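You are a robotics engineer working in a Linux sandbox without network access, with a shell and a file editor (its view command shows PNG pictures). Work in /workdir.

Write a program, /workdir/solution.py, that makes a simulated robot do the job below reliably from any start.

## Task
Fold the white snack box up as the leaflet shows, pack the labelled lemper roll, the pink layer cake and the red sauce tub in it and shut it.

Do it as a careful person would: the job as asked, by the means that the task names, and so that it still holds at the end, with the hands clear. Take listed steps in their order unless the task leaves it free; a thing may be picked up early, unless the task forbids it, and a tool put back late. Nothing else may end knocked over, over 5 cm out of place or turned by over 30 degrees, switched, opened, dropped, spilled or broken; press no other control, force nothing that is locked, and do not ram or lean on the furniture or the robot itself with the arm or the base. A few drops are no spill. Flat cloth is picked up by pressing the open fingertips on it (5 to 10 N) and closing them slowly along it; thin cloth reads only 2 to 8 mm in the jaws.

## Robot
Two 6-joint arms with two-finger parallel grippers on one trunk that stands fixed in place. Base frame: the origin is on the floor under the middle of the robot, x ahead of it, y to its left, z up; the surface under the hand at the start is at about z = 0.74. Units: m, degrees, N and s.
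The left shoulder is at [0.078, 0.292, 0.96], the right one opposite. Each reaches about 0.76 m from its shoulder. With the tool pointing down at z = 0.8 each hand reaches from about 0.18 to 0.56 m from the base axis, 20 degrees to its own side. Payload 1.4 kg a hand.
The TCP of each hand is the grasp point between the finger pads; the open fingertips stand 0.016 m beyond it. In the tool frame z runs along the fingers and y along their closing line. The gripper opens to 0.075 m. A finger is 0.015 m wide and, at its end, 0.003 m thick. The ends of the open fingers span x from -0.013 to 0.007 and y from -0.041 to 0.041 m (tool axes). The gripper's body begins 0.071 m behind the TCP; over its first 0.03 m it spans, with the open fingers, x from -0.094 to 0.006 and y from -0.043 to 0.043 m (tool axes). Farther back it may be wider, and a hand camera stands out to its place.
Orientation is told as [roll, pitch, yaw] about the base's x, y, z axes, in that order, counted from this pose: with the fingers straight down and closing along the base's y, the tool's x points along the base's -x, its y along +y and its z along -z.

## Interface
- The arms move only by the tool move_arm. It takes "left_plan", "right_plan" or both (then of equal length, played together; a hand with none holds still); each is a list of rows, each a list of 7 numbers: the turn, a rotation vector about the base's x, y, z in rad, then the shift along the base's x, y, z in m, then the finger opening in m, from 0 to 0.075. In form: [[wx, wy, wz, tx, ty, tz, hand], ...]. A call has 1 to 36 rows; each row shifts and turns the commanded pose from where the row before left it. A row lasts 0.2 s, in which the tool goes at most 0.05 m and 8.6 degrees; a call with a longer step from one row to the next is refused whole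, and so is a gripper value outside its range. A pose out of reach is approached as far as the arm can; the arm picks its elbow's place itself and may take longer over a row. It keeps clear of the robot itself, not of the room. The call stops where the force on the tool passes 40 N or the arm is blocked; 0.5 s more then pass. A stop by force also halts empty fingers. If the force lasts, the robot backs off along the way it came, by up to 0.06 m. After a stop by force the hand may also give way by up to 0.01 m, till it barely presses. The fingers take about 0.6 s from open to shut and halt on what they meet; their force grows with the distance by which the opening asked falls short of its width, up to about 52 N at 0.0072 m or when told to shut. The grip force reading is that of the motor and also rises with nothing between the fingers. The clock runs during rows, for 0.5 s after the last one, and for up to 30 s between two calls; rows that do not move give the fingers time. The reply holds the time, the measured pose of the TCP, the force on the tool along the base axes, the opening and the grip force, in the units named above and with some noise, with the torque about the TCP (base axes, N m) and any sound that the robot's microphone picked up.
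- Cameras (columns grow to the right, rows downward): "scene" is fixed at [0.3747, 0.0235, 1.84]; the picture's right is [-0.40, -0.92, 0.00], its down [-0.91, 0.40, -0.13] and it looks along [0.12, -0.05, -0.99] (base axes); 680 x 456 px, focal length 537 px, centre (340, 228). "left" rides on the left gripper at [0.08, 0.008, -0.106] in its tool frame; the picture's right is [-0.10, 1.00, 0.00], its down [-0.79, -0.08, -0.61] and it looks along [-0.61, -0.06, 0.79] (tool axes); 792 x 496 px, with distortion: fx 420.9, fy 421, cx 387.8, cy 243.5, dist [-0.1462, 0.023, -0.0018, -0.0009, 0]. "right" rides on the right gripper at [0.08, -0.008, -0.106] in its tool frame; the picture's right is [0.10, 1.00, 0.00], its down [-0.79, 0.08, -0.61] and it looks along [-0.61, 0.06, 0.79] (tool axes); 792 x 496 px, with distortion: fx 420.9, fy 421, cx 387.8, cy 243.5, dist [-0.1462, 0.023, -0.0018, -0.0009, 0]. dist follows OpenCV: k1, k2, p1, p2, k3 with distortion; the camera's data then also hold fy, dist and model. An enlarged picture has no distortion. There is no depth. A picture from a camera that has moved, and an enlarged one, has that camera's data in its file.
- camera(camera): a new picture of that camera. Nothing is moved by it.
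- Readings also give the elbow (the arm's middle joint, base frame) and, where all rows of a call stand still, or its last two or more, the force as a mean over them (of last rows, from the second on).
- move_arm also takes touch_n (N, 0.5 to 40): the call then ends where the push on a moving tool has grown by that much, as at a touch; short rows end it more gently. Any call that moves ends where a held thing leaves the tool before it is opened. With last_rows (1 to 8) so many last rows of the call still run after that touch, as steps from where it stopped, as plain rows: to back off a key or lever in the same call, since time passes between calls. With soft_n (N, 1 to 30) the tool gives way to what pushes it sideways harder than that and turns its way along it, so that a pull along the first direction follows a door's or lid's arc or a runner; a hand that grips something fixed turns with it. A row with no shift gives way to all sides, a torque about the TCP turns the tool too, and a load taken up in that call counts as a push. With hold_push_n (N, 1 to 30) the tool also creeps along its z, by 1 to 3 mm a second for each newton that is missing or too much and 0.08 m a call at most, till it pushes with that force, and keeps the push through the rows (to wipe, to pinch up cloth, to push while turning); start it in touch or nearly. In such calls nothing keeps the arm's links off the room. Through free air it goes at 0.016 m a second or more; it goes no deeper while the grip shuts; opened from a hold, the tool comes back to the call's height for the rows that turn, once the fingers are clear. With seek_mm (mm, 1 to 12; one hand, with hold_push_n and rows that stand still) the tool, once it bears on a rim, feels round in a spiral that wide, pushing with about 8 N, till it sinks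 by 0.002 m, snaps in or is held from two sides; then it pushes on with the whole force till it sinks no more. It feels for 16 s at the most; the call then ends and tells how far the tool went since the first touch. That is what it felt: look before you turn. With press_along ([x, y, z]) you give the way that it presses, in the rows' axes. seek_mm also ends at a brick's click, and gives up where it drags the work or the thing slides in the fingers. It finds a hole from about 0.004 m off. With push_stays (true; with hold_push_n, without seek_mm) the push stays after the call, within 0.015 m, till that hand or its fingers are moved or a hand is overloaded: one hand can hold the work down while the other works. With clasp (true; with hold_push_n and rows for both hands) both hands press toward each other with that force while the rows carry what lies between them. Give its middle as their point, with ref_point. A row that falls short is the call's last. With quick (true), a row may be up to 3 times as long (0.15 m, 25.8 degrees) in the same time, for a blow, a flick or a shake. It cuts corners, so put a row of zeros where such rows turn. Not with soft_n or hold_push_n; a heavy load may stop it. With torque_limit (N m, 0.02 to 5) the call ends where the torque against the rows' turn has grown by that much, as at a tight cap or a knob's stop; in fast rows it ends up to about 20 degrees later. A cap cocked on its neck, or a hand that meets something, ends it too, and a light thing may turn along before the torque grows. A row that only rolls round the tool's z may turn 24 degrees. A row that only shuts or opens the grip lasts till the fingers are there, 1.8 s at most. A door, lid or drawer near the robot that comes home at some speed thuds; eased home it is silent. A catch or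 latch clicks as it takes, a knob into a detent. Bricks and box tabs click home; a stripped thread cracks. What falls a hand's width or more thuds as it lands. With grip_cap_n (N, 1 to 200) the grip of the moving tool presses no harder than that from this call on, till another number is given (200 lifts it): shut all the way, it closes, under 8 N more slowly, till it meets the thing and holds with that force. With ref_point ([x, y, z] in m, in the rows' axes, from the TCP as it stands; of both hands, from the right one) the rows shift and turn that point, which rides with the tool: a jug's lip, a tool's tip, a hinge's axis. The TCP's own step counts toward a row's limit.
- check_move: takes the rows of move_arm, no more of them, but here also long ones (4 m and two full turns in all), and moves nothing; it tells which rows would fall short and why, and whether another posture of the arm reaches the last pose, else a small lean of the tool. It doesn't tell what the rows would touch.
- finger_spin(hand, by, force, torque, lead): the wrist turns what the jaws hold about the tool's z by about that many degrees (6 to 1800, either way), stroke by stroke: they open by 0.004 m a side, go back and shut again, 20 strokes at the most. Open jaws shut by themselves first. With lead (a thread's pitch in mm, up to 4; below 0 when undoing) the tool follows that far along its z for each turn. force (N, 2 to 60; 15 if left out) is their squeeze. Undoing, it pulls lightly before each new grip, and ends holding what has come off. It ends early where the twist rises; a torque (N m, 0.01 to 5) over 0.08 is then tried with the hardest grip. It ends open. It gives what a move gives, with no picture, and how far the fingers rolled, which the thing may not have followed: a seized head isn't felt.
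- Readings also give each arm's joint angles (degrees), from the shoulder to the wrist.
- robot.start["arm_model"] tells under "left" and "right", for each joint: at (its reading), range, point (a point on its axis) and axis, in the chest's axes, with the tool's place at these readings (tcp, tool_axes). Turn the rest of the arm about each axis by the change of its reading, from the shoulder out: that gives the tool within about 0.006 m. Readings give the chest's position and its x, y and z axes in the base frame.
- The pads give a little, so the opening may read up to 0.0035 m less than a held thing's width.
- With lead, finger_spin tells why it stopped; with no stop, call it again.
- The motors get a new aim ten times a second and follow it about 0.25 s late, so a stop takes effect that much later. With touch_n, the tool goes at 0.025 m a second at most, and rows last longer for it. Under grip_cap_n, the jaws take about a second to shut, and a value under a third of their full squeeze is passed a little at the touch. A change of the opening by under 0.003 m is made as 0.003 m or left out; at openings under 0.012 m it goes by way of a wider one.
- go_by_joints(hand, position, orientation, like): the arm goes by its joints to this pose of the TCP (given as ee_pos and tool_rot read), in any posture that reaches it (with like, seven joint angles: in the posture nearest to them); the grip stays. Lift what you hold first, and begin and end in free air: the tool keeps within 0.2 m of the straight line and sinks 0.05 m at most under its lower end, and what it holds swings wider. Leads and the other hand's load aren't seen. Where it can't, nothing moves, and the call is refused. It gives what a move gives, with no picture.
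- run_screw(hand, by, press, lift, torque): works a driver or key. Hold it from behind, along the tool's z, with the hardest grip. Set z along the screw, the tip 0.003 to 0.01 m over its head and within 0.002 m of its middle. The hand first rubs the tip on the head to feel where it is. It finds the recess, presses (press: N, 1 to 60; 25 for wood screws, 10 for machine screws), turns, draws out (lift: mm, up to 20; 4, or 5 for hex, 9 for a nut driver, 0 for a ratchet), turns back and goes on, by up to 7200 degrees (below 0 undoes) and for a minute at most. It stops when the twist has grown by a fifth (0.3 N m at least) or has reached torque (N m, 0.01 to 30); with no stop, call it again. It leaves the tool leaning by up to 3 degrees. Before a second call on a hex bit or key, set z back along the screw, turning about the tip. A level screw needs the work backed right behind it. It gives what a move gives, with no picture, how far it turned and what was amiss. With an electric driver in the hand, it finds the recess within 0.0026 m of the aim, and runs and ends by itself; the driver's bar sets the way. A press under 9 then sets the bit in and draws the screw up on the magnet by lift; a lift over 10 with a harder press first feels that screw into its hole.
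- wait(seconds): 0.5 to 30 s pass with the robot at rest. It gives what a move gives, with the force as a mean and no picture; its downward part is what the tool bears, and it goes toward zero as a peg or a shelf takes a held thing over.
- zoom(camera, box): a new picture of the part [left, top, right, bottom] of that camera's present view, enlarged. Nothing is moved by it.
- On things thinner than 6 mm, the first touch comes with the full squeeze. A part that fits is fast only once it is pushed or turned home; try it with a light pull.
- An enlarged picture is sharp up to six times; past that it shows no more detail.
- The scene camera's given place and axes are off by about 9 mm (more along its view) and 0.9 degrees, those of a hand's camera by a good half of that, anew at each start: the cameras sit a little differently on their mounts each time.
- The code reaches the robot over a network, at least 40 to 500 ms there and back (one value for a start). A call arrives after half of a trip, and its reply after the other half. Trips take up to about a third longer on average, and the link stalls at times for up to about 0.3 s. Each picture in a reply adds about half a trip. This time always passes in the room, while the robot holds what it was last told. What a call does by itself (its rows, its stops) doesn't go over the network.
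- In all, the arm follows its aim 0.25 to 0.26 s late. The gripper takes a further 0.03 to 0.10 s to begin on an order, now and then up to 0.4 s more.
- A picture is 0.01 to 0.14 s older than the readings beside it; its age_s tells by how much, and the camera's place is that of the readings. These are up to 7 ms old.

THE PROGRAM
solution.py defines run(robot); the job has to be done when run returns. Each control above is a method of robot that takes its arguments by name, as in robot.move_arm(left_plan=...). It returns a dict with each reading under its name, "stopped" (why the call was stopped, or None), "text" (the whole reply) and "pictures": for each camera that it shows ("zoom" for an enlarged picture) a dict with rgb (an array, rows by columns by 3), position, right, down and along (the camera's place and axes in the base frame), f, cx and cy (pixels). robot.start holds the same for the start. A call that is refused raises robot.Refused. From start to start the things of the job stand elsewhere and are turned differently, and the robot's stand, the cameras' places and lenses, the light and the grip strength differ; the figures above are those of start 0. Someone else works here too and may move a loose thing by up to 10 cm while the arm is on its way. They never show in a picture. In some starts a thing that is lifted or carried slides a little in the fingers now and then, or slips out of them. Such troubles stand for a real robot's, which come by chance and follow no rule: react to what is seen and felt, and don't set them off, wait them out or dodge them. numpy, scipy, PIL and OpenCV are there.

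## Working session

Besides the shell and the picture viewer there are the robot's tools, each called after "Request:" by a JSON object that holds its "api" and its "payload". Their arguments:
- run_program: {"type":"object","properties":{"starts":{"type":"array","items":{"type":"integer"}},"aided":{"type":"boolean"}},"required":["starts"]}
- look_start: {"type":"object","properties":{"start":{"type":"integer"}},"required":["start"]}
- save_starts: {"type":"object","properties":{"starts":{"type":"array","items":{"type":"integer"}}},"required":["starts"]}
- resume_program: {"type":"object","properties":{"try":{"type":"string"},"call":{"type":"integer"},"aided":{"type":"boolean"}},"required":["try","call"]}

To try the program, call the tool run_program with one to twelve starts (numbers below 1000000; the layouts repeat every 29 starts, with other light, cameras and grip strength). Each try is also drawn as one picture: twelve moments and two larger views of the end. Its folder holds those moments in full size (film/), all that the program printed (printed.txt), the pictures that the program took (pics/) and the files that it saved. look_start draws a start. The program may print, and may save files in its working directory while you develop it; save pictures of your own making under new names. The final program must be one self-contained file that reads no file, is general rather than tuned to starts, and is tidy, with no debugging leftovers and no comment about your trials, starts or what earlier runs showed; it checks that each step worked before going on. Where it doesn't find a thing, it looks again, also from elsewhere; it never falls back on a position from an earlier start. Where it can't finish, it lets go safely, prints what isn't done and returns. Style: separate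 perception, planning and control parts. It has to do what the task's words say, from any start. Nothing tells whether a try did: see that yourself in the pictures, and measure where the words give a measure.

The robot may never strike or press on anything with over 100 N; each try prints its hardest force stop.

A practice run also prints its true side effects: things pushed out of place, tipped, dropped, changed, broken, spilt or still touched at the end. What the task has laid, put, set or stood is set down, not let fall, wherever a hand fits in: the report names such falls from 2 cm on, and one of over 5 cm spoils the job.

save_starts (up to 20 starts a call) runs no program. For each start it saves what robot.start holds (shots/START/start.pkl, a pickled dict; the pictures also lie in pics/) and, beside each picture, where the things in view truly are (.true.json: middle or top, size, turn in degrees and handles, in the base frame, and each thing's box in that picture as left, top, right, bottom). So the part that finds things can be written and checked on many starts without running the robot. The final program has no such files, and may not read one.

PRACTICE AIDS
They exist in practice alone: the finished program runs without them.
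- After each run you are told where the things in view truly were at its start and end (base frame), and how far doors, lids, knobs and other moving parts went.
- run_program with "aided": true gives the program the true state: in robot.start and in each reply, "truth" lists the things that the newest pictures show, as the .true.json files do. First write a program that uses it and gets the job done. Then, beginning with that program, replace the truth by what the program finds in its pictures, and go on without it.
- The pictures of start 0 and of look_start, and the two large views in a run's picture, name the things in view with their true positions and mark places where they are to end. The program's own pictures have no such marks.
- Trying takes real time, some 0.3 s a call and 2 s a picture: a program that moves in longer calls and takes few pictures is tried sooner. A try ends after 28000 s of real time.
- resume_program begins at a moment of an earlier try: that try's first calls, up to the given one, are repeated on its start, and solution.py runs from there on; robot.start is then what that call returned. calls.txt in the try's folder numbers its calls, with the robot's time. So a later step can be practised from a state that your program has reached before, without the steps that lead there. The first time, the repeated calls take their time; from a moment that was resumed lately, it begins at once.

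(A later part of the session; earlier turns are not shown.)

```bash
cd /workdir && ls && wc -l src/* && diff -q solution.py /tmp/solution109.py
```

```text
dev
marks
pics
runs
shots
solution.py
src
start0
tools
view
   162 src/a_math.py
   247 src/b_model.py
   530 src/c_vision.py
   743 src/d_plan.py
   170 src/e_control.py
   107 src/f_senses.py
   691 src/g_job.py
  2650 total
```

```bash
cd /workdir && cat src/d_plan.py
```

```text
# ----------------------------------------------------------------------------
# Planning: poses, reach and clearance
# ----------------------------------------------------------------------------
class Setback(Exception):
    """A step that didn't go as planned; it may be tried again."""


OPEN = 0.075
HAND_AT = {-1: 'left', 1: 'right'}
TIP = vec(-1.5, 0, 16) * MM
PLATE = vec(12, 0, -66) * MM


class Aim:
    """A pose for a hand: the tool point `offset` lies at `point` and pushes with `force` and `moment`."""

    def __init__(self, point, axes, opening, offset=TIP, force=0 * Z, moment=0 * Z):
        self.point, self.axes, self.opening = point, axes, opening
        self.offset, self.force, self.moment = offset, force, moment

    def but(self, **changes):
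        return Aim(**{**vars(self), **changes})

    def shifted(self, shift):
        return self.but(point=self.point + shift)

    def turned(self, centre, axis, degrees):
        R = turn(axis, degrees)
        return self.but(point=centre + R @ (self.point - centre), axes=R @ self.axes)

    def relaxed(self):
        return self.but(force=0 * Z, moment=0 * Z)

    def withdrawn(self, distance):
        return self.relaxed().shifted(-distance * self.axes[:, 2])

    def towards(self, other, share):
        mixed = {k: v + share * (vars(other)[k] - v) for k, v in vars(self).items()}
        return Aim(**{**mixed, 'axes': exp_rot(share * log_rot(other.axes @ self.axes.T)) @ self.axes})

    def joints(self, hand):
        return inverse(hand, self.point - self.axes @ self.offset, self.axes)

    def torques(self, hand, q):
        return jacobian(hand, q).T @ np.r_[self.force, self.moment + np.cross(self.axes @ self.offset, self.force)]

    def command(self, hand, q):
        """The joint angles to ask for, so that the soft joints stand at q and give the force."""
        if not (self.force.any() or self.moment.any()):
            return q
        return q + self.torques(hand, q) * (1 / JOINT_STIFFNESS + JOINT_GIVE)


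def aim_of(hand, q, opening):
    p, R = forward(hand, q)
    return Aim(p + R @ TIP, R, opening)


def pad(opening, side):
    """The end of one finger's pad in the tool frame; side is the sign of that finger's y."""
    return TIP + Y * side * opening / 2


def pointing(heading, lean):
    """The direction that is `lean` degrees from straight down toward a level heading."""
    return unit(heading) * sind(lean) - Z * cosd(lean)


def reach_margin(hand, aims):
    """The least joint margin over some aims and over the commands that their forces take."""
    margins = []
    for aim in aims:
        q = aim.joints(hand)
        margins += [joint_margin(q)] + ([] if q is None else [joint_margin(aim.command(hand, q))])
    return min(margins)


def drawn_in(hand, aim):
    """An aim and its stand-ins ever nearer to the shoulder, for a pose at the end of the arm's reach."""
    return (aim.shifted(-back * outward(hand, aim.point)) for back in np.arange(0, 0.025, 0.003))


def trunk_margin(hand, q, opening):
    """How far the hand and wrist stay ahead of the space that the robot keeps for its own trunk."""
    corners = np.vstack(robot_pieces(hand, q, opening)[:-2])
    return np.min(corners[corners[:, 2] < 1.03, 0], initial=1.0) - 0.18


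def feasible(hand, aims, obstacles=None, clearance=0.003):
    if reach_margin(hand, aims) < 5:
        return False
    poses = [(aim, aim.joints(hand)) for aim in aims]
    return (all(trunk_margin(hand, aim.command(hand, q), aim.opening) > 0.015 for aim, q in poses) and
            (obstacles is None
             or all(room(hand, q, aim.opening, obstacles, clearance) >= clearance for aim, q in poses)))


def gap(pieces, points, beyond=0.06):
    """How near convex pieces come to points; anything farther than `beyond` counts as that far."""
    least = beyond
    for corners in pieces:
        near = points[((points > corners.min(0) - least) & (points < corners.max(0) + least)).all(1)]
        if len(near):
            planes = ConvexHull(corners).equations
            least = min(least, (near @ planes[:, :3].T + planes[:, 3]).max(1).min())
    return least


def rest_aim(hand):
    return Aim(vec(0.27, 0.40 * SIDE[hand], 0.93), TOOL_DOWN, OPEN)


def raised_aim(hand):
    """Here an arm is clear of the sight of a scene camera that stands low at its side."""
    return aim_of(hand, np.radians([15, -20, 90, 60, 90, 0]), OPEN)


def lookout_aim(hand):
    return Aim(vec(0.34, 0.15 * SIDE[hand], 0.95), tool_frame(pointing(X, 10), x=turn(Z, 20 * SIDE[hand]) @ -X), OPEN)


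def room(hand, q, opening, obstacles, beyond=0.06):
    """How far an arm stays from the table and from some points."""
    pieces = robot_pieces(hand, q, opening)
    return min(gap(pieces, obstacles, beyond), np.vstack(pieces)[:, 2].min() - TABLE)


def outward(hand, point):
    return unit(level(point - SHOULDER[hand]))


def plan_travel(hand, start, goal, obstacles, wanted=0.02):
    """The aims of a way through free air: the first one that keeps clear, else the clearest."""
    def raised(aim, height):
        options = [aim.shifted(height * Z - back * outward(hand, aim.point))
                   for back in (0, 0.04, 0.08, 0.12)]
        return [a for a in options if reach_margin(hand, [a]) > 3][:1]

    def clearance(way):
        joints = [aim.joints(hand) for aim in [start] + way]
        opening = max(start.opening, goal.opening)
        ends = [room(hand, q, opening, obstacles) for q in (joints[0], joints[-1])]
        least = wanted
        for a, b in zip(joints, joints[1:]):
            for share in np.linspace(0, 1, 2 + int(abs(b - a).max() / 0.12))[1:]:
                q = a + (b - a) * share
                allowed = [end + 0.03 * abs(q - e).max() - 0.003 for end, e in zip(ends, (joints[0], joints[-1]))]
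                least = min(least, room(hand, q, opening, obstacles) + wanted - min(wanted, *allowed))
        return least

    start, goal = (next((a for a in drawn_in(hand, aim.relaxed()) if reach_margin(hand, [a]) > 0), None)
                   for aim in (start, goal))
    if start is None or goal is None:
        raise Setback('a pose is out of reach of the %s hand' % hand)
    ways = [[]] + [raised(start, a) * (a > 0) + middle + raised(goal, b) * (b > 0)
                   for middle in ([], [rest_aim(hand)])
                   for a, b in ((0, 0.06), (0.06, 0), (0.06, 0.06), (0, 0.14), (0.14, 0), (0.14, 0.14), (0.24, 0.24))]
    best = (-np.inf, [])
    for way in ways:
        best = max(best, (clearance(way + [goal]), way + [goal]), key=lambda pair: pair[0])
        if best[0] >= wanted:
            break
    return best[1]


def plan_survey(hand, carton):
    """Poses from which a hand's camera sees the flat blank, as unlike each other as may be."""
    s = SIDE[hand]
    middle = vec(np.clip(carton.centre[0], 0.40, 0.46), s * np.clip(s * carton.centre[1], -0.08, 0.2), TABLE)
    aims = [Aim(middle + vec(dx, dy * s, z), tool_frame(pointing(heading, lean), x=turn(Z, roll * s) @ -X), OPEN)
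            for dx, dy, z, heading, lean, roll in ((-0.07, 0.04, 0.12, X, 0, 0), (-0.02, 0.10, 0.09, -s * Y, 20, -60),
                                                   (-0.02, 0.02, 0.07, X, 25, 20),
                                                   (-0.04, -0.02, 0.08, -s * Y, 15, -10),
                                                   (0.0, 0.12, 0.10, -s * Y, 5, -100))]
    return [aim for aim in aims if feasible(hand, [aim])]


# ----------------------------------------------------------------------------
# Planning: strokes that fold the card
# ----------------------------------------------------------------------------
WORK_PLACE = Carton((0.43, 0.0), 270)


class Bench:
    """The places at which the box is worked on. On side 1 the flat blank has its lid to the robot's right;
    side -1 is the mirror image. `setback` brings the unfolded box nearer to the robot."""

    def __init__(self, side, setback):
        self.side = side
        self.flat = self.place(0.45 - setback, 0.0, 180)
        self.tipped = self.place(0.47 - min(setback, 0.025), 0.15, 148).lying_on('back')
        self.level = self.place(0.44 - min(setback, 0.055), 0.03, 160)
        self.turned = self.place(0.44 - min(setback, 0.02), 0.05, 243)

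    def place(self, x, y, yaw):
        return Carton((x, y * self.side), 90 + self.side * (yaw - 90))


def back_wall_hold(carton, side):
    """The open fingertips keep the back wall flat on the table."""
    heading = turn(Z, 7 * side) @ -carton.axes[:, 1]
    return Aim(carton.at(30 * side, 88, 3), tool_frame(pointing(heading, 20), x=heading), OPEN, force=-20 * Z)


def plan_raising(carton, side, squeeze):
    """The end of one pad bears on the front wall's cut edge and raises the base by friction. An edge that is
    off the table already is taken farther up the pad."""
    push, opening, start = carton.axes[:, 1], 0.03, max(carton.bends['back'], 0)
    axes = tool_frame(pointing(push, 15), x=side * carton.axes[:, 0])
    offset = front_pad(carton, axes, opening) - min(2 * start, 4) * MM * Z
    aims = []
    for t in np.linspace(start, 62, 9):
        tipped = carton.lying_on('back').bent({'back': t})
        lift = np.interp(t, (start, start + 14, 45, 60), (0, 2.2, 2.15, 1.9))
        force = vec(0, np.interp(t, (30, 60), (squeeze, squeeze - 2)), lift)
        aims.append(Aim(tipped.on('front', 35 * side, -126, 0), axes, opening, offset,
                        tipped.frames()['base'][0] @ force))
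    return aims


def front_grip(carton, side, y=-74, opening=0.0, tilt=0.0):
    """The hand that raised the base has the front wall, beside the notch."""
    return pinch(carton, 'front', -40 * side, y, 25 * side, side, opening, tilt)


def plan_leading(side, start, end, count, press, pivot=61.5):
    """The hand on the front wall leads the box from one state to another and presses its line y = pivot down."""
    aims = []
    for share in np.linspace(0, 1, count + 1)[1:]:
        carton = start.towards(end, share)
        aim = front_grip(carton, side)
        aims.append(aim.but(force=-press * Z, moment=np.cross(carton.at(0, pivot) - aim.point, -press * Z)))
    return aims


def plan_overfolding(carton, bench):
    """The base is slid aside and laid far over toward the lid, for a wall springs back by almost half. Pressed down
    before it is upright, it would give at the front wall's crease instead."""
    start, upright, end = (bench.tipped.bent({'back': angle}) for angle in (50, 89, 148))
    return (plan_leading(bench.side, carton.bent({'back': 45}), start, 3, 0)
            + plan_leading(bench.side, start, upright, 3, 0) + plan_leading(bench.side, upright, end, 4, 5))


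def plan_front_wall(bench):
    """The base comes down on the table again, and the front wall is bent past upright."""
    side, level = bench.side, bench.level.lying_on('back').bent({'back': 45})
    halfway = bench.tipped.towards(level, 0.45).bent({'back': 85})
    return (plan_leading(side, bench.tipped.bent({'back': 148}), halfway, 3, 0.5)
            + plan_leading(side, halfway, level, 2, 0)
            + plan_leading(side, bench.level, bench.level.bent({'front': 45}), 1, 4, 40)
            + plan_leading(side, bench.level.bent({'front': 45}), bench.level.bent({'front': 118}), 4, 3, 40))


def plan_turning(bench):
    upright = {'front': 90}
    return (plan_leading(bench.side, bench.level.bent({'front': 118}), bench.level.bent(upright), 2, 2, 0)
            + plan_leading(bench.side, bench.level.bent(upright), bench.turned.bent(upright), 6, 0.5, -61.5))


def plan_counter(hold, aims, grip_of_table=0.15):
    """The holding hand's aims: it takes that part of the other hand's level force which the table doesn't."""
    out = []
    for aim in aims:
        size = np.linalg.norm(level(aim.force)) + 1e-9
        out.append(hold.but(force=hold.force - level(aim.force) * max(1 + grip_of_table * hold.force[2] / size, 0)))
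    return out


def pinch(carton, name, x, y, slant, camera, opening=0.0, tilt=0.0):
    """Fingertips on a panel's point (x, y), pointing at its crease, slanted in its plane and tilted out of it."""
    R, panel = carton.frames()[name][0], PANELS[name]
    side = X if panel.away[1] else Y
    along = R @ turn(panel.axis, tilt) @ (-panel.away * cosd(slant) - side * sind(slant))
    return Aim(carton.on(name, x, y), tool_frame(along, x=camera * (R @ side)), opening)


def leaning(carton, side, inward, forward, roll=0.0):
    """Tool axes for a hand that comes from one side and from the front; unrolled, its camera is at the front."""
    along = carton.axes @ vec(-side * np.tan(np.radians(inward)), np.tan(np.radians(forward)), -1)
    return tool_frame(along, x=carton.axes @ vec(side * sind(roll), -cosd(roll), 0))


FINGER_RIBS = np.vstack([np.linspace(FINGER[0][i], FINGER[0][j], 38) for i, j in ((0, 4), (2, 5), (1, 6), (3, 7))]) * MM


def touch(carton, name, x, y, axes, force, opening=0.0, offset=TIP):
    """The finger that `offset` is on, or both, push on a panel's outer face, with the tip over its point (x, y)."""
    R, t = carton.frames()[name]
    aim = Aim(carton.on(name, x, y, 0), axes, opening, offset, force * R[:, 2])
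    ribs = np.vstack([(FINGER_RIBS + Y * opening / 2) * vec(1, s, 1) for s in (1, -1) if s * offset[1] >= 0])
    ribs = ((ribs - offset) @ axes.T + aim.point - t) @ R / MM
    hull = PANELS[name].hull.astype(np.float32)
    depth = max([0] + [z for u, v, z in ribs if cv2.pointPolygonTest(hull, (float(u), float(v)), False) >= 0])
    return aim.shifted(-depth * MM * R[:, 2])


def front_pad(carton, axes, opening):
    return pad(opening, -np.sign(axes[:, 1] @ carton.axes[:, 1]))


def with_run_out(aims, before, after, back):
    """A stroke with a way in, a second's rest at its end and a way out."""
    end = aims[-1].relaxed()
    way_out = [end, end.shifted(after), end.shifted(after).withdrawn(back)]
    return [aims[0].relaxed().shifted(before)] + aims + aims[-1:] * 5 + way_out


def plan_front_ear(carton, side):
    """An ear springs back by almost half, so it is pushed round till it lies on its wall."""
    ear, back = ('front ear', side), carton.axes[:, 1]
    aims = [touch(carton.bent({ear: t}), ear, side * 127, -89.5, leaning(carton, side, 30, 15), 3.3)
            for t in (0, 30, 60, 90, 120, 150, 174)]
    return with_run_out(aims, -0.012 * back, 0.01 * back, 0.08)


def plan_back_ear(carton, side):
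    """The back wall is not held: it follows the finger forward and then backward."""
    ear, back = ('back ear', side), carton.axes[:, 1]
    stations = ((0, carton.bends['back'], 46, 28), (20, 85, 46, 30), (55, 88, 44, 34), (90, 85, 40, 40),
                (120, 78, 37, 40), (145, 70, 34, 41), (170, 62, 32, 42))
    aims = [touch(carton.bent({ear: t, 'back': wall}), ear, side * 133, 83.5,
                  leaning(carton, side, inward, forward, -21), 2.8)
            for t, wall, inward, forward in stations]
    return with_run_out(aims, 0.008 * back, -0.01 * back, 0.08)


def plan_righting(carton, side):
< truncated lines 330-469 >
...carton, side, 32, forward, 90)
        rear = (front_pad(carton, axes, opening) + 6.5 * MM * X) * vec(1, -1, 1)
        aims.append(Aim(carton.bent({'lid': t}).on('lid', side * 25, 210, 0), axes, opening, rear, -press * Z))
    return aims


def side_lookout(carton, side):
    """From here the hand's camera sees the lid from its end, against the table."""
    return Aim(carton.at(side * 170, 0, 130), leaning(carton, side, 15, 0, 90), OPEN)


# ----------------------------------------------------------------------------
# Planning: sliding the flat blank
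# ----------------------------------------------------------------------------
FOLLOWS = 0.75  # the share of the fingertips' way that the blank goes along with
SLIDE_SPOTS = [(sx * x, y) for sx in (1, -1)
               for x, y in ((20, -95), (60, -102), (60, -35), (60, 35), (60, 95), (62, 152), (62, 218),
                            (10, 230), (45, 275), (130, -35), (130, 35), (205, -30), (205, 30), (114, 195))]


def blank_insets():
    """How far each point of the flat blank lies inside its outline; the base's middle is at (320, 320)."""
    mask = np.zeros((640, 640), np.uint8)
    for panel in PANELS.values():
        cv2.fillConvexPoly(mask, (panel.hull[:, ::-1] + 320).round().astype(np.int32), 1)
    return cv2.distanceTransform(cv2.morphologyEx(mask, cv2.MORPH_CLOSE, round_kernel(2)), cv2.DIST_L2, 5)


BLANK_INSETS = blank_insets()


def stays_on_blank(point, start, led):
    """Whether a fingertip is still on the blank, which lags behind the place that it is led to."""
    places = [start.towards(led, share).local(point)[:2] for share in (FOLLOWS - 0.15, 1)]
    return all(BLANK_INSETS[tuple(np.clip(place + 320, 0, 639).astype(int))] > 10 for place in places)


def plan_slide_way(carton, goal, tabletop):
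    """The places through which the blank goes to its goal, clear of what stands behind it."""
    count = int(max(abs(wrap(goal.yaw - carton.yaw)) / 8, np.linalg.norm(goal.centre - carton.centre) / 0.03)) + 1
    way = [carton.towards(goal, k / count) for k in range(1, count + 1)]
    return [carton] + [Carton(c.centre - tabletop.overrun(c) * X, c.yaw) for c in way]


def pressing_aims(hand, way, spot):
    """Shut fingertips press on a spot of the blank and pull it along against the table's friction."""
    points, aims = [carton.at(*spot, 3) for carton in way], []
    for before, point in zip(points[:1] + points, points):
        out = outward(hand, point)
        lean = np.interp((point - SHOULDER[hand]) @ out, (0.25, 0.42, 0.62), (-12, 0, 35))
        pull = (point - before) / max(np.linalg.norm(point - before), 0.005)
        aims.append(Aim(point, tool_frame(pointing(out, lean), x=-out), 0.0, force=2.3 * pull - 6 * Z))
    return aims


def slide_stroke(hand, way, spot, tabletop):
    """The pressing aims, for as far along the way as the hand can keep to the spot."""
    aims = pressing_aims(hand, way, spot)
    good = [tabletop.inset(a.point) > 0.02 and stays_on_blank(a.point, way[0], led)
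            and feasible(hand, [a, a.withdrawn(0.03)])
            for a, led in zip(aims, way)]
    return aims[:(good + [False]).index(False)]


def plan_slide(way, tabletop):
    """Both hands' aims for the longest stroke along the way; they must be far apart to turn the blank."""
    options = {hand: [slide_stroke(hand, way, spot, tabletop) for spot in SLIDE_SPOTS] for hand in HANDS}
    pairs = []
    for left in options['left']:
        for right in options['right']:
            spans = [a.point - b.point for a, b in zip(left, right)]
            count = ([np.linalg.norm(span) > 0.2 and span[1] > 0.14 for span in spans] + [False]).index(False)
            if count > 1:
                pairs.append((count, min(min(span[1] for span in spans[:count]), 0.3), left[:count], right[:count]))
    for _, _, left, right in sorted(pairs, key=lambda pair: pair[:2], reverse=True):
        if all(gap(robot_pieces('left', a.joints('left'), 0),
                   piece_points(robot_pieces('right', b.joints('right'), 0))) > 0.04
               for a, b in zip(left, right)):
            return {'left': left, 'right': right}
    return None


def plan_drag(way, tabletop):
    """One hand's aims for drawing the blank along a way without a turn, from as near to its middle as may be."""
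    for spot in sorted(SLIDE_SPOTS, key=lambda spot: np.hypot(spot[0], spot[1] - 60)):
        hand, aims = max(((hand, slide_stroke(hand, way, spot, tabletop)) for hand in HANDS),
                         key=lambda pair: len(pair[1]))
        if len(aims) > min(2, len(way) - 1):
            return {hand: aims[:6]}
    raise Setback('no hand can get at the blank')


def swept_points(carton, bench, tabletop):
    """Where the box and the hands will come near the table while it is brought to the bench and folded."""
    walls = {'front': 90, 'back': 60}
    legs = ((bench.flat.lying_on('back').bent({'back': 45}), bench.tipped.bent({'back': 60})),
            (bench.tipped.bent({'back': 60}), bench.tipped.bent({'back': 138})),
            (bench.level.bent(walls), bench.turned.bent(walls)), (bench.turned.bent(walls), WORK_PLACE.bent(walls)))
    states = plan_slide_way(carton, bench.flat, tabletop) + [a.towards(b, t) for a, b in legs
                                                             for t in np.linspace(0, 1, 7)]
    points = [carton_points(state) for state in states]
    for side, hand in HAND_AT.items():
        under = plan_side_wall(WORK_PLACE.bent(walls), side)[0]
        for aim in plan_back_ear(WORK_PLACE.bent(walls), side)[:3] + [under, under.shifted(-0.035 * side * Y)]:
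            points.append(piece_points(robot_pieces(hand, aim.joints(hand), aim.opening)[:8]))
    points = np.vstack(points)
    return points[points[:, 2] < TABLE + 0.042]


# ----------------------------------------------------------------------------
# Planning: moving the snacks
# ----------------------------------------------------------------------------
GRASP = vec(-2, 0, 8) * MM
HOVER = 0.065
# Ways into the box that leave room for the hand: x, y, the hand's heading from the box's y, its lean and its tilt.
SLOTS = {'lemper roll': ((-24, 24, 2, 38, 0), (-24, 22, 1, 34, 0)),
         'layer cake': ((-24, -20, 0, 21, 0), (-24, -19, 0, 25, 0)),
         'sauce tub': ((49, 6, -19, 31, -3), (48, 4, 100, 7, -13))}


class Grip:
    """How a hand has a snack: its heading from the snack's length, its lean that way, its tilt across it,
    and how far it stays short of the snack's middle."""

    def __init__(self, hand, heading, lean, tilt=0.0, short=0.0):
        self.hand, self.heading, self.lean, self.tilt, self.short = hand, heading, lean, tilt, short

    def by_ends(self, snack):
        return not snack.round and abs(sind(self.heading)) > 0.75

    def width(self, snack):
        return snack.size[int(self.by_ends(snack))]

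    def aim(self, snack, spare):
        """The aim on a snack, with the fingers `spare` wider than it."""
        ahead = turn(Z, snack.yaw + self.heading) @ Y
        axes = turn(ahead, self.tilt) @ tool_frame(pointing(ahead, self.lean), x=-ahead)
        height = 0.0165 + 0.03 * abs(sind(self.tilt))
        return Aim(snack.foot + height * Z - self.short * ahead, axes,
                   float(np.clip(self.width(snack) + spare, 0, OPEN)), GRASP)

    def shut(self, snack):
        """Soft food gives most along its length; taken by its ends, it is squeezed by a set amount at the most."""
        return self.aim(snack, -0.005 if self.by_ends(snack) else -OPEN)

    def bite(self, snack):
        """How far the higher fingertip comes down the snack's side."""
        aim = self.aim(snack, 0)
        tips = [aim.point + aim.axes @ (pad(aim.opening, side) - aim.offset) for side in (1, -1)]
        return snack.foot[2] + snack.size[2] - max(tip[2] for tip in tips)

    def held(self, snack, aim):
        """The snack as it lies in a hand that is at an aim."""
        moved = snack.at(snack.foot, bearing(-aim.axes[:, 0]) - 90 - self.heading)
        return moved.at(moved.foot + aim.point - self.shut(moved).point, moved.yaw)

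    def approach(self, snack):
        aim = self.aim(snack, 0.036)
        return [aim.withdrawn(d) for d in (HOVER, HOVER / 2, 0)]

    def carry(self, stations):
        """Aims through places of the snack; the wrist turns the way that its range allows."""
        def roll(snack):
            return wrap(snack.yaw + self.heading + 90 - bearing(snack.foot - SHOULDER[self.hand]))

        aims = []
        for a, b in zip(stations, stations[1:]):
            count = 1 + int(max(np.linalg.norm(b.foot - a.foot) / 0.045, abs(roll(b) - roll(a)) / 25))
            for share in np.linspace(0, 1, count + 1)[1:]:
                foot = a.foot + share * (b.foot - a.foot)
                yaw = roll(a) + share * (roll(b) - roll(a)) + bearing(foot - SHOULDER[self.hand]) - 90 - self.heading
                aims.append((a.at(foot, yaw), self.shut(a.at(foot, yaw))))
        return aims

    def can_carry(self, stations, obstacles):
        carried = self.carry(stations)
        return (feasible(self.hand, [aim for _, aim in carried], obstacles, 0.001) and
                all(gap([snack.placed(snack.body)], obstacles, 0.004) >= 0.004 for snack, _ in carried[:-1]))

    def passes(self, stations, points, berth):
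        """Whether the arm keeps a berth from some points on its way through the stations."""
        return all(gap(robot_pieces(self.hand, aim.joints(self.hand), aim.opening), points, berth) >= berth
                   for _, aim in self.carry(stations))


def lifted(snack, height):
    return snack.at(vec(*snack.foot[:2], TABLE + height), snack.yaw)


def hands_for(snack):
    return sorted(HANDS, key=lambda hand: np.linalg.norm(snack.foot - SHOULDER[hand]))


def packing_grips(snack, obstacles):
    """The grips on a snack that will also fit into the box, each with its slot."""
    for hand in hands_for(snack):
        for slot in SLOTS[snack.name]:
            handy = bearing(outward(hand, snack.foot)) - 90 - snack.yaw
            for heading in ([handy + d for d in (0, 30, -30, 60, -60, 90, -90)] if snack.round else (90, 270)):
                grip = Grip(hand, heading, *slot[3:])
                if feasible(hand, grip.approach(snack), obstacles):
                    yield grip, slot[:3]


def surely_packable(snack, obstacles):
    """Whether there is a grip for packing a snack even if it comes to stand a little off its place."""
    return all(any(packing_grips(snack.at(snack.foot + shift * X, snack.yaw + twist), obstacles))
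               for shift, twist in ((-0.008, 4), (-0.008, -4), (0.008, 0)))


def plan_packing(snack, carton, obstacles, skip=0):
    """A grip and the snack's stations: low to the box, up, over its wall and down into the snack's slot."""
    for grip, (x, y, heading) in islice(packing_grips(snack, obstacles), skip, None):
        yaw = carton.yaw + heading - grip.heading
        over, within, slot = (snack.at(carton.at(x, y - back, z), yaw) for back, z in ((20, 0), (8, 40), (0, 3)))
        asides = [snack.at(carton.at(-x * SIDE[grip.hand], y), yaw) for x, y in ((165, -25), (200, -35))] + [snack]
        for berth, high, aside, low in product((0.025, 0.012), (0.1, 0.082), asides, (0.015, 0.048)):
            stations = [snack, lifted(snack, low), lifted(aside, low), lifted(aside, high),
                        lifted(over, high), within, slot]
            if grip.can_carry(stations, obstacles) and grip.passes(stations[:4], carton_points(carton), berth):
                return grip, stations
    return None


def any_grips(snack, obstacles):
    """All grips that reach a snack: those by its ends and the squarest first."""
    headings = ([(h, 0) for h in range(0, 360, 30)] if snack.round else
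                [(h + d, abs(d) / 8) for h in (90, 270) for d in (0, 12, -12)]
                + [(h + d, abs(d) / 15 + 6) for h in (0, 180) for d in (0, 15, -15, 30, -30)])
    postures = ([(lean, tilt, 0) for lean in (-30, -15, 0, 15, 28, 38, 46) for tilt in (0, 6, -6, 12, -12)]
                + [(49, 0, share) for share in (0, 0.5, 0.85)])
    grips = [(cost + abs(tilt) / 10 + abs(lean - 15) / 25 + 24 * share ** 2 + rank,
              Grip(hand, heading, lean, tilt, share * snack.size[int(abs(sind(heading)) < 0.75)] / 2))
             for rank, hand in enumerate(hands_for(snack)) for heading, cost in headings
             for lean, tilt, share in postures]
    return (grip for _, grip in sorted(grips, key=lambda pair: pair[0])
            if grip.bite(snack) > 0.006 and feasible(grip.hand, grip.approach(snack), obstacles))


def crowding(feet, swept, others):
    """How far places fall short of leaving room for the work and for fingers between the snacks."""
    short = np.maximum(0.05 - cKDTree(swept[:, :2]).query(feet[..., :2])[0], 0)
    return short + sum(np.maximum(0.095 - np.linalg.norm(feet - other.foot, axis=-1), 0) for other in others)


def lowest_way(grip, snack, parked, obstacles):
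    """Stations from one place to another: just off the bare table, but well above anything that lies on it."""
    for height, clearance in ((0.012, 0.02), (0.03, 0.02), (0.045, 0.004)):
        stations = [snack, lifted(snack, height), lifted(parked, height), parked]
        passage = np.vstack([station.placed(station.body) for station in stations[1:3]])
        if gap([passage], obstacles) >= clearance and grip.can_carry(stations, obstacles):
            return stations
    return None


def plan_parking(snack, others, swept, tabletop, obstacles, skip=0):
    """A grip and the stations that bring a snack to a free place, turned so that it can be packed from there."""
    feet = MAP_POINTS[::4, ::4].reshape(-1, 3)
    known = tabletop.bare[tabletop.cells(feet)] | (np.linalg.norm(feet - snack.foot, axis=1) < 0.06)
    feet = feet[known & (tabletop.inset(feet) > 0.04) & (cKDTree(obstacles).query(feet)[0] > 0.045)]
    grips = list(islice(any_grips(snack, obstacles), 12 + 2 * skip))
    for grip in grips[2 * skip:] + grips[:2 * skip]:
        out = np.linalg.norm(level(feet - SHOULDER[grip.hand]), axis=1)
        cost = (20 * crowding(feet, swept, others) + 0.3 * np.linalg.norm(feet - snack.foot, axis=1)
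                + 2 * np.maximum(abs(out - 0.42) - 0.12, 0)
                + 3 * np.maximum(0.07 - tabletop.inset(feet), 0) + 99 * (out > 0.61))
        for foot in feet[np.argsort(cost)[:40]]:
            for twist in (0, 30, -30, 60, -60):
                yaw = bearing(foot - SHOULDER[grip.hand]) + twist * SIDE[grip.hand] - 90
                for parked in (snack.at(foot, yaw + flip) for flip in ([-grip.heading] if snack.round else (90, 270))):
                    if feasible(grip.hand, grip.approach(parked), obstacles) and surely_packable(parked, obstacles):
                        stations = lowest_way(grip, snack, parked, obstacles)
                        if stations:
                            return grip, stations
    return None
```

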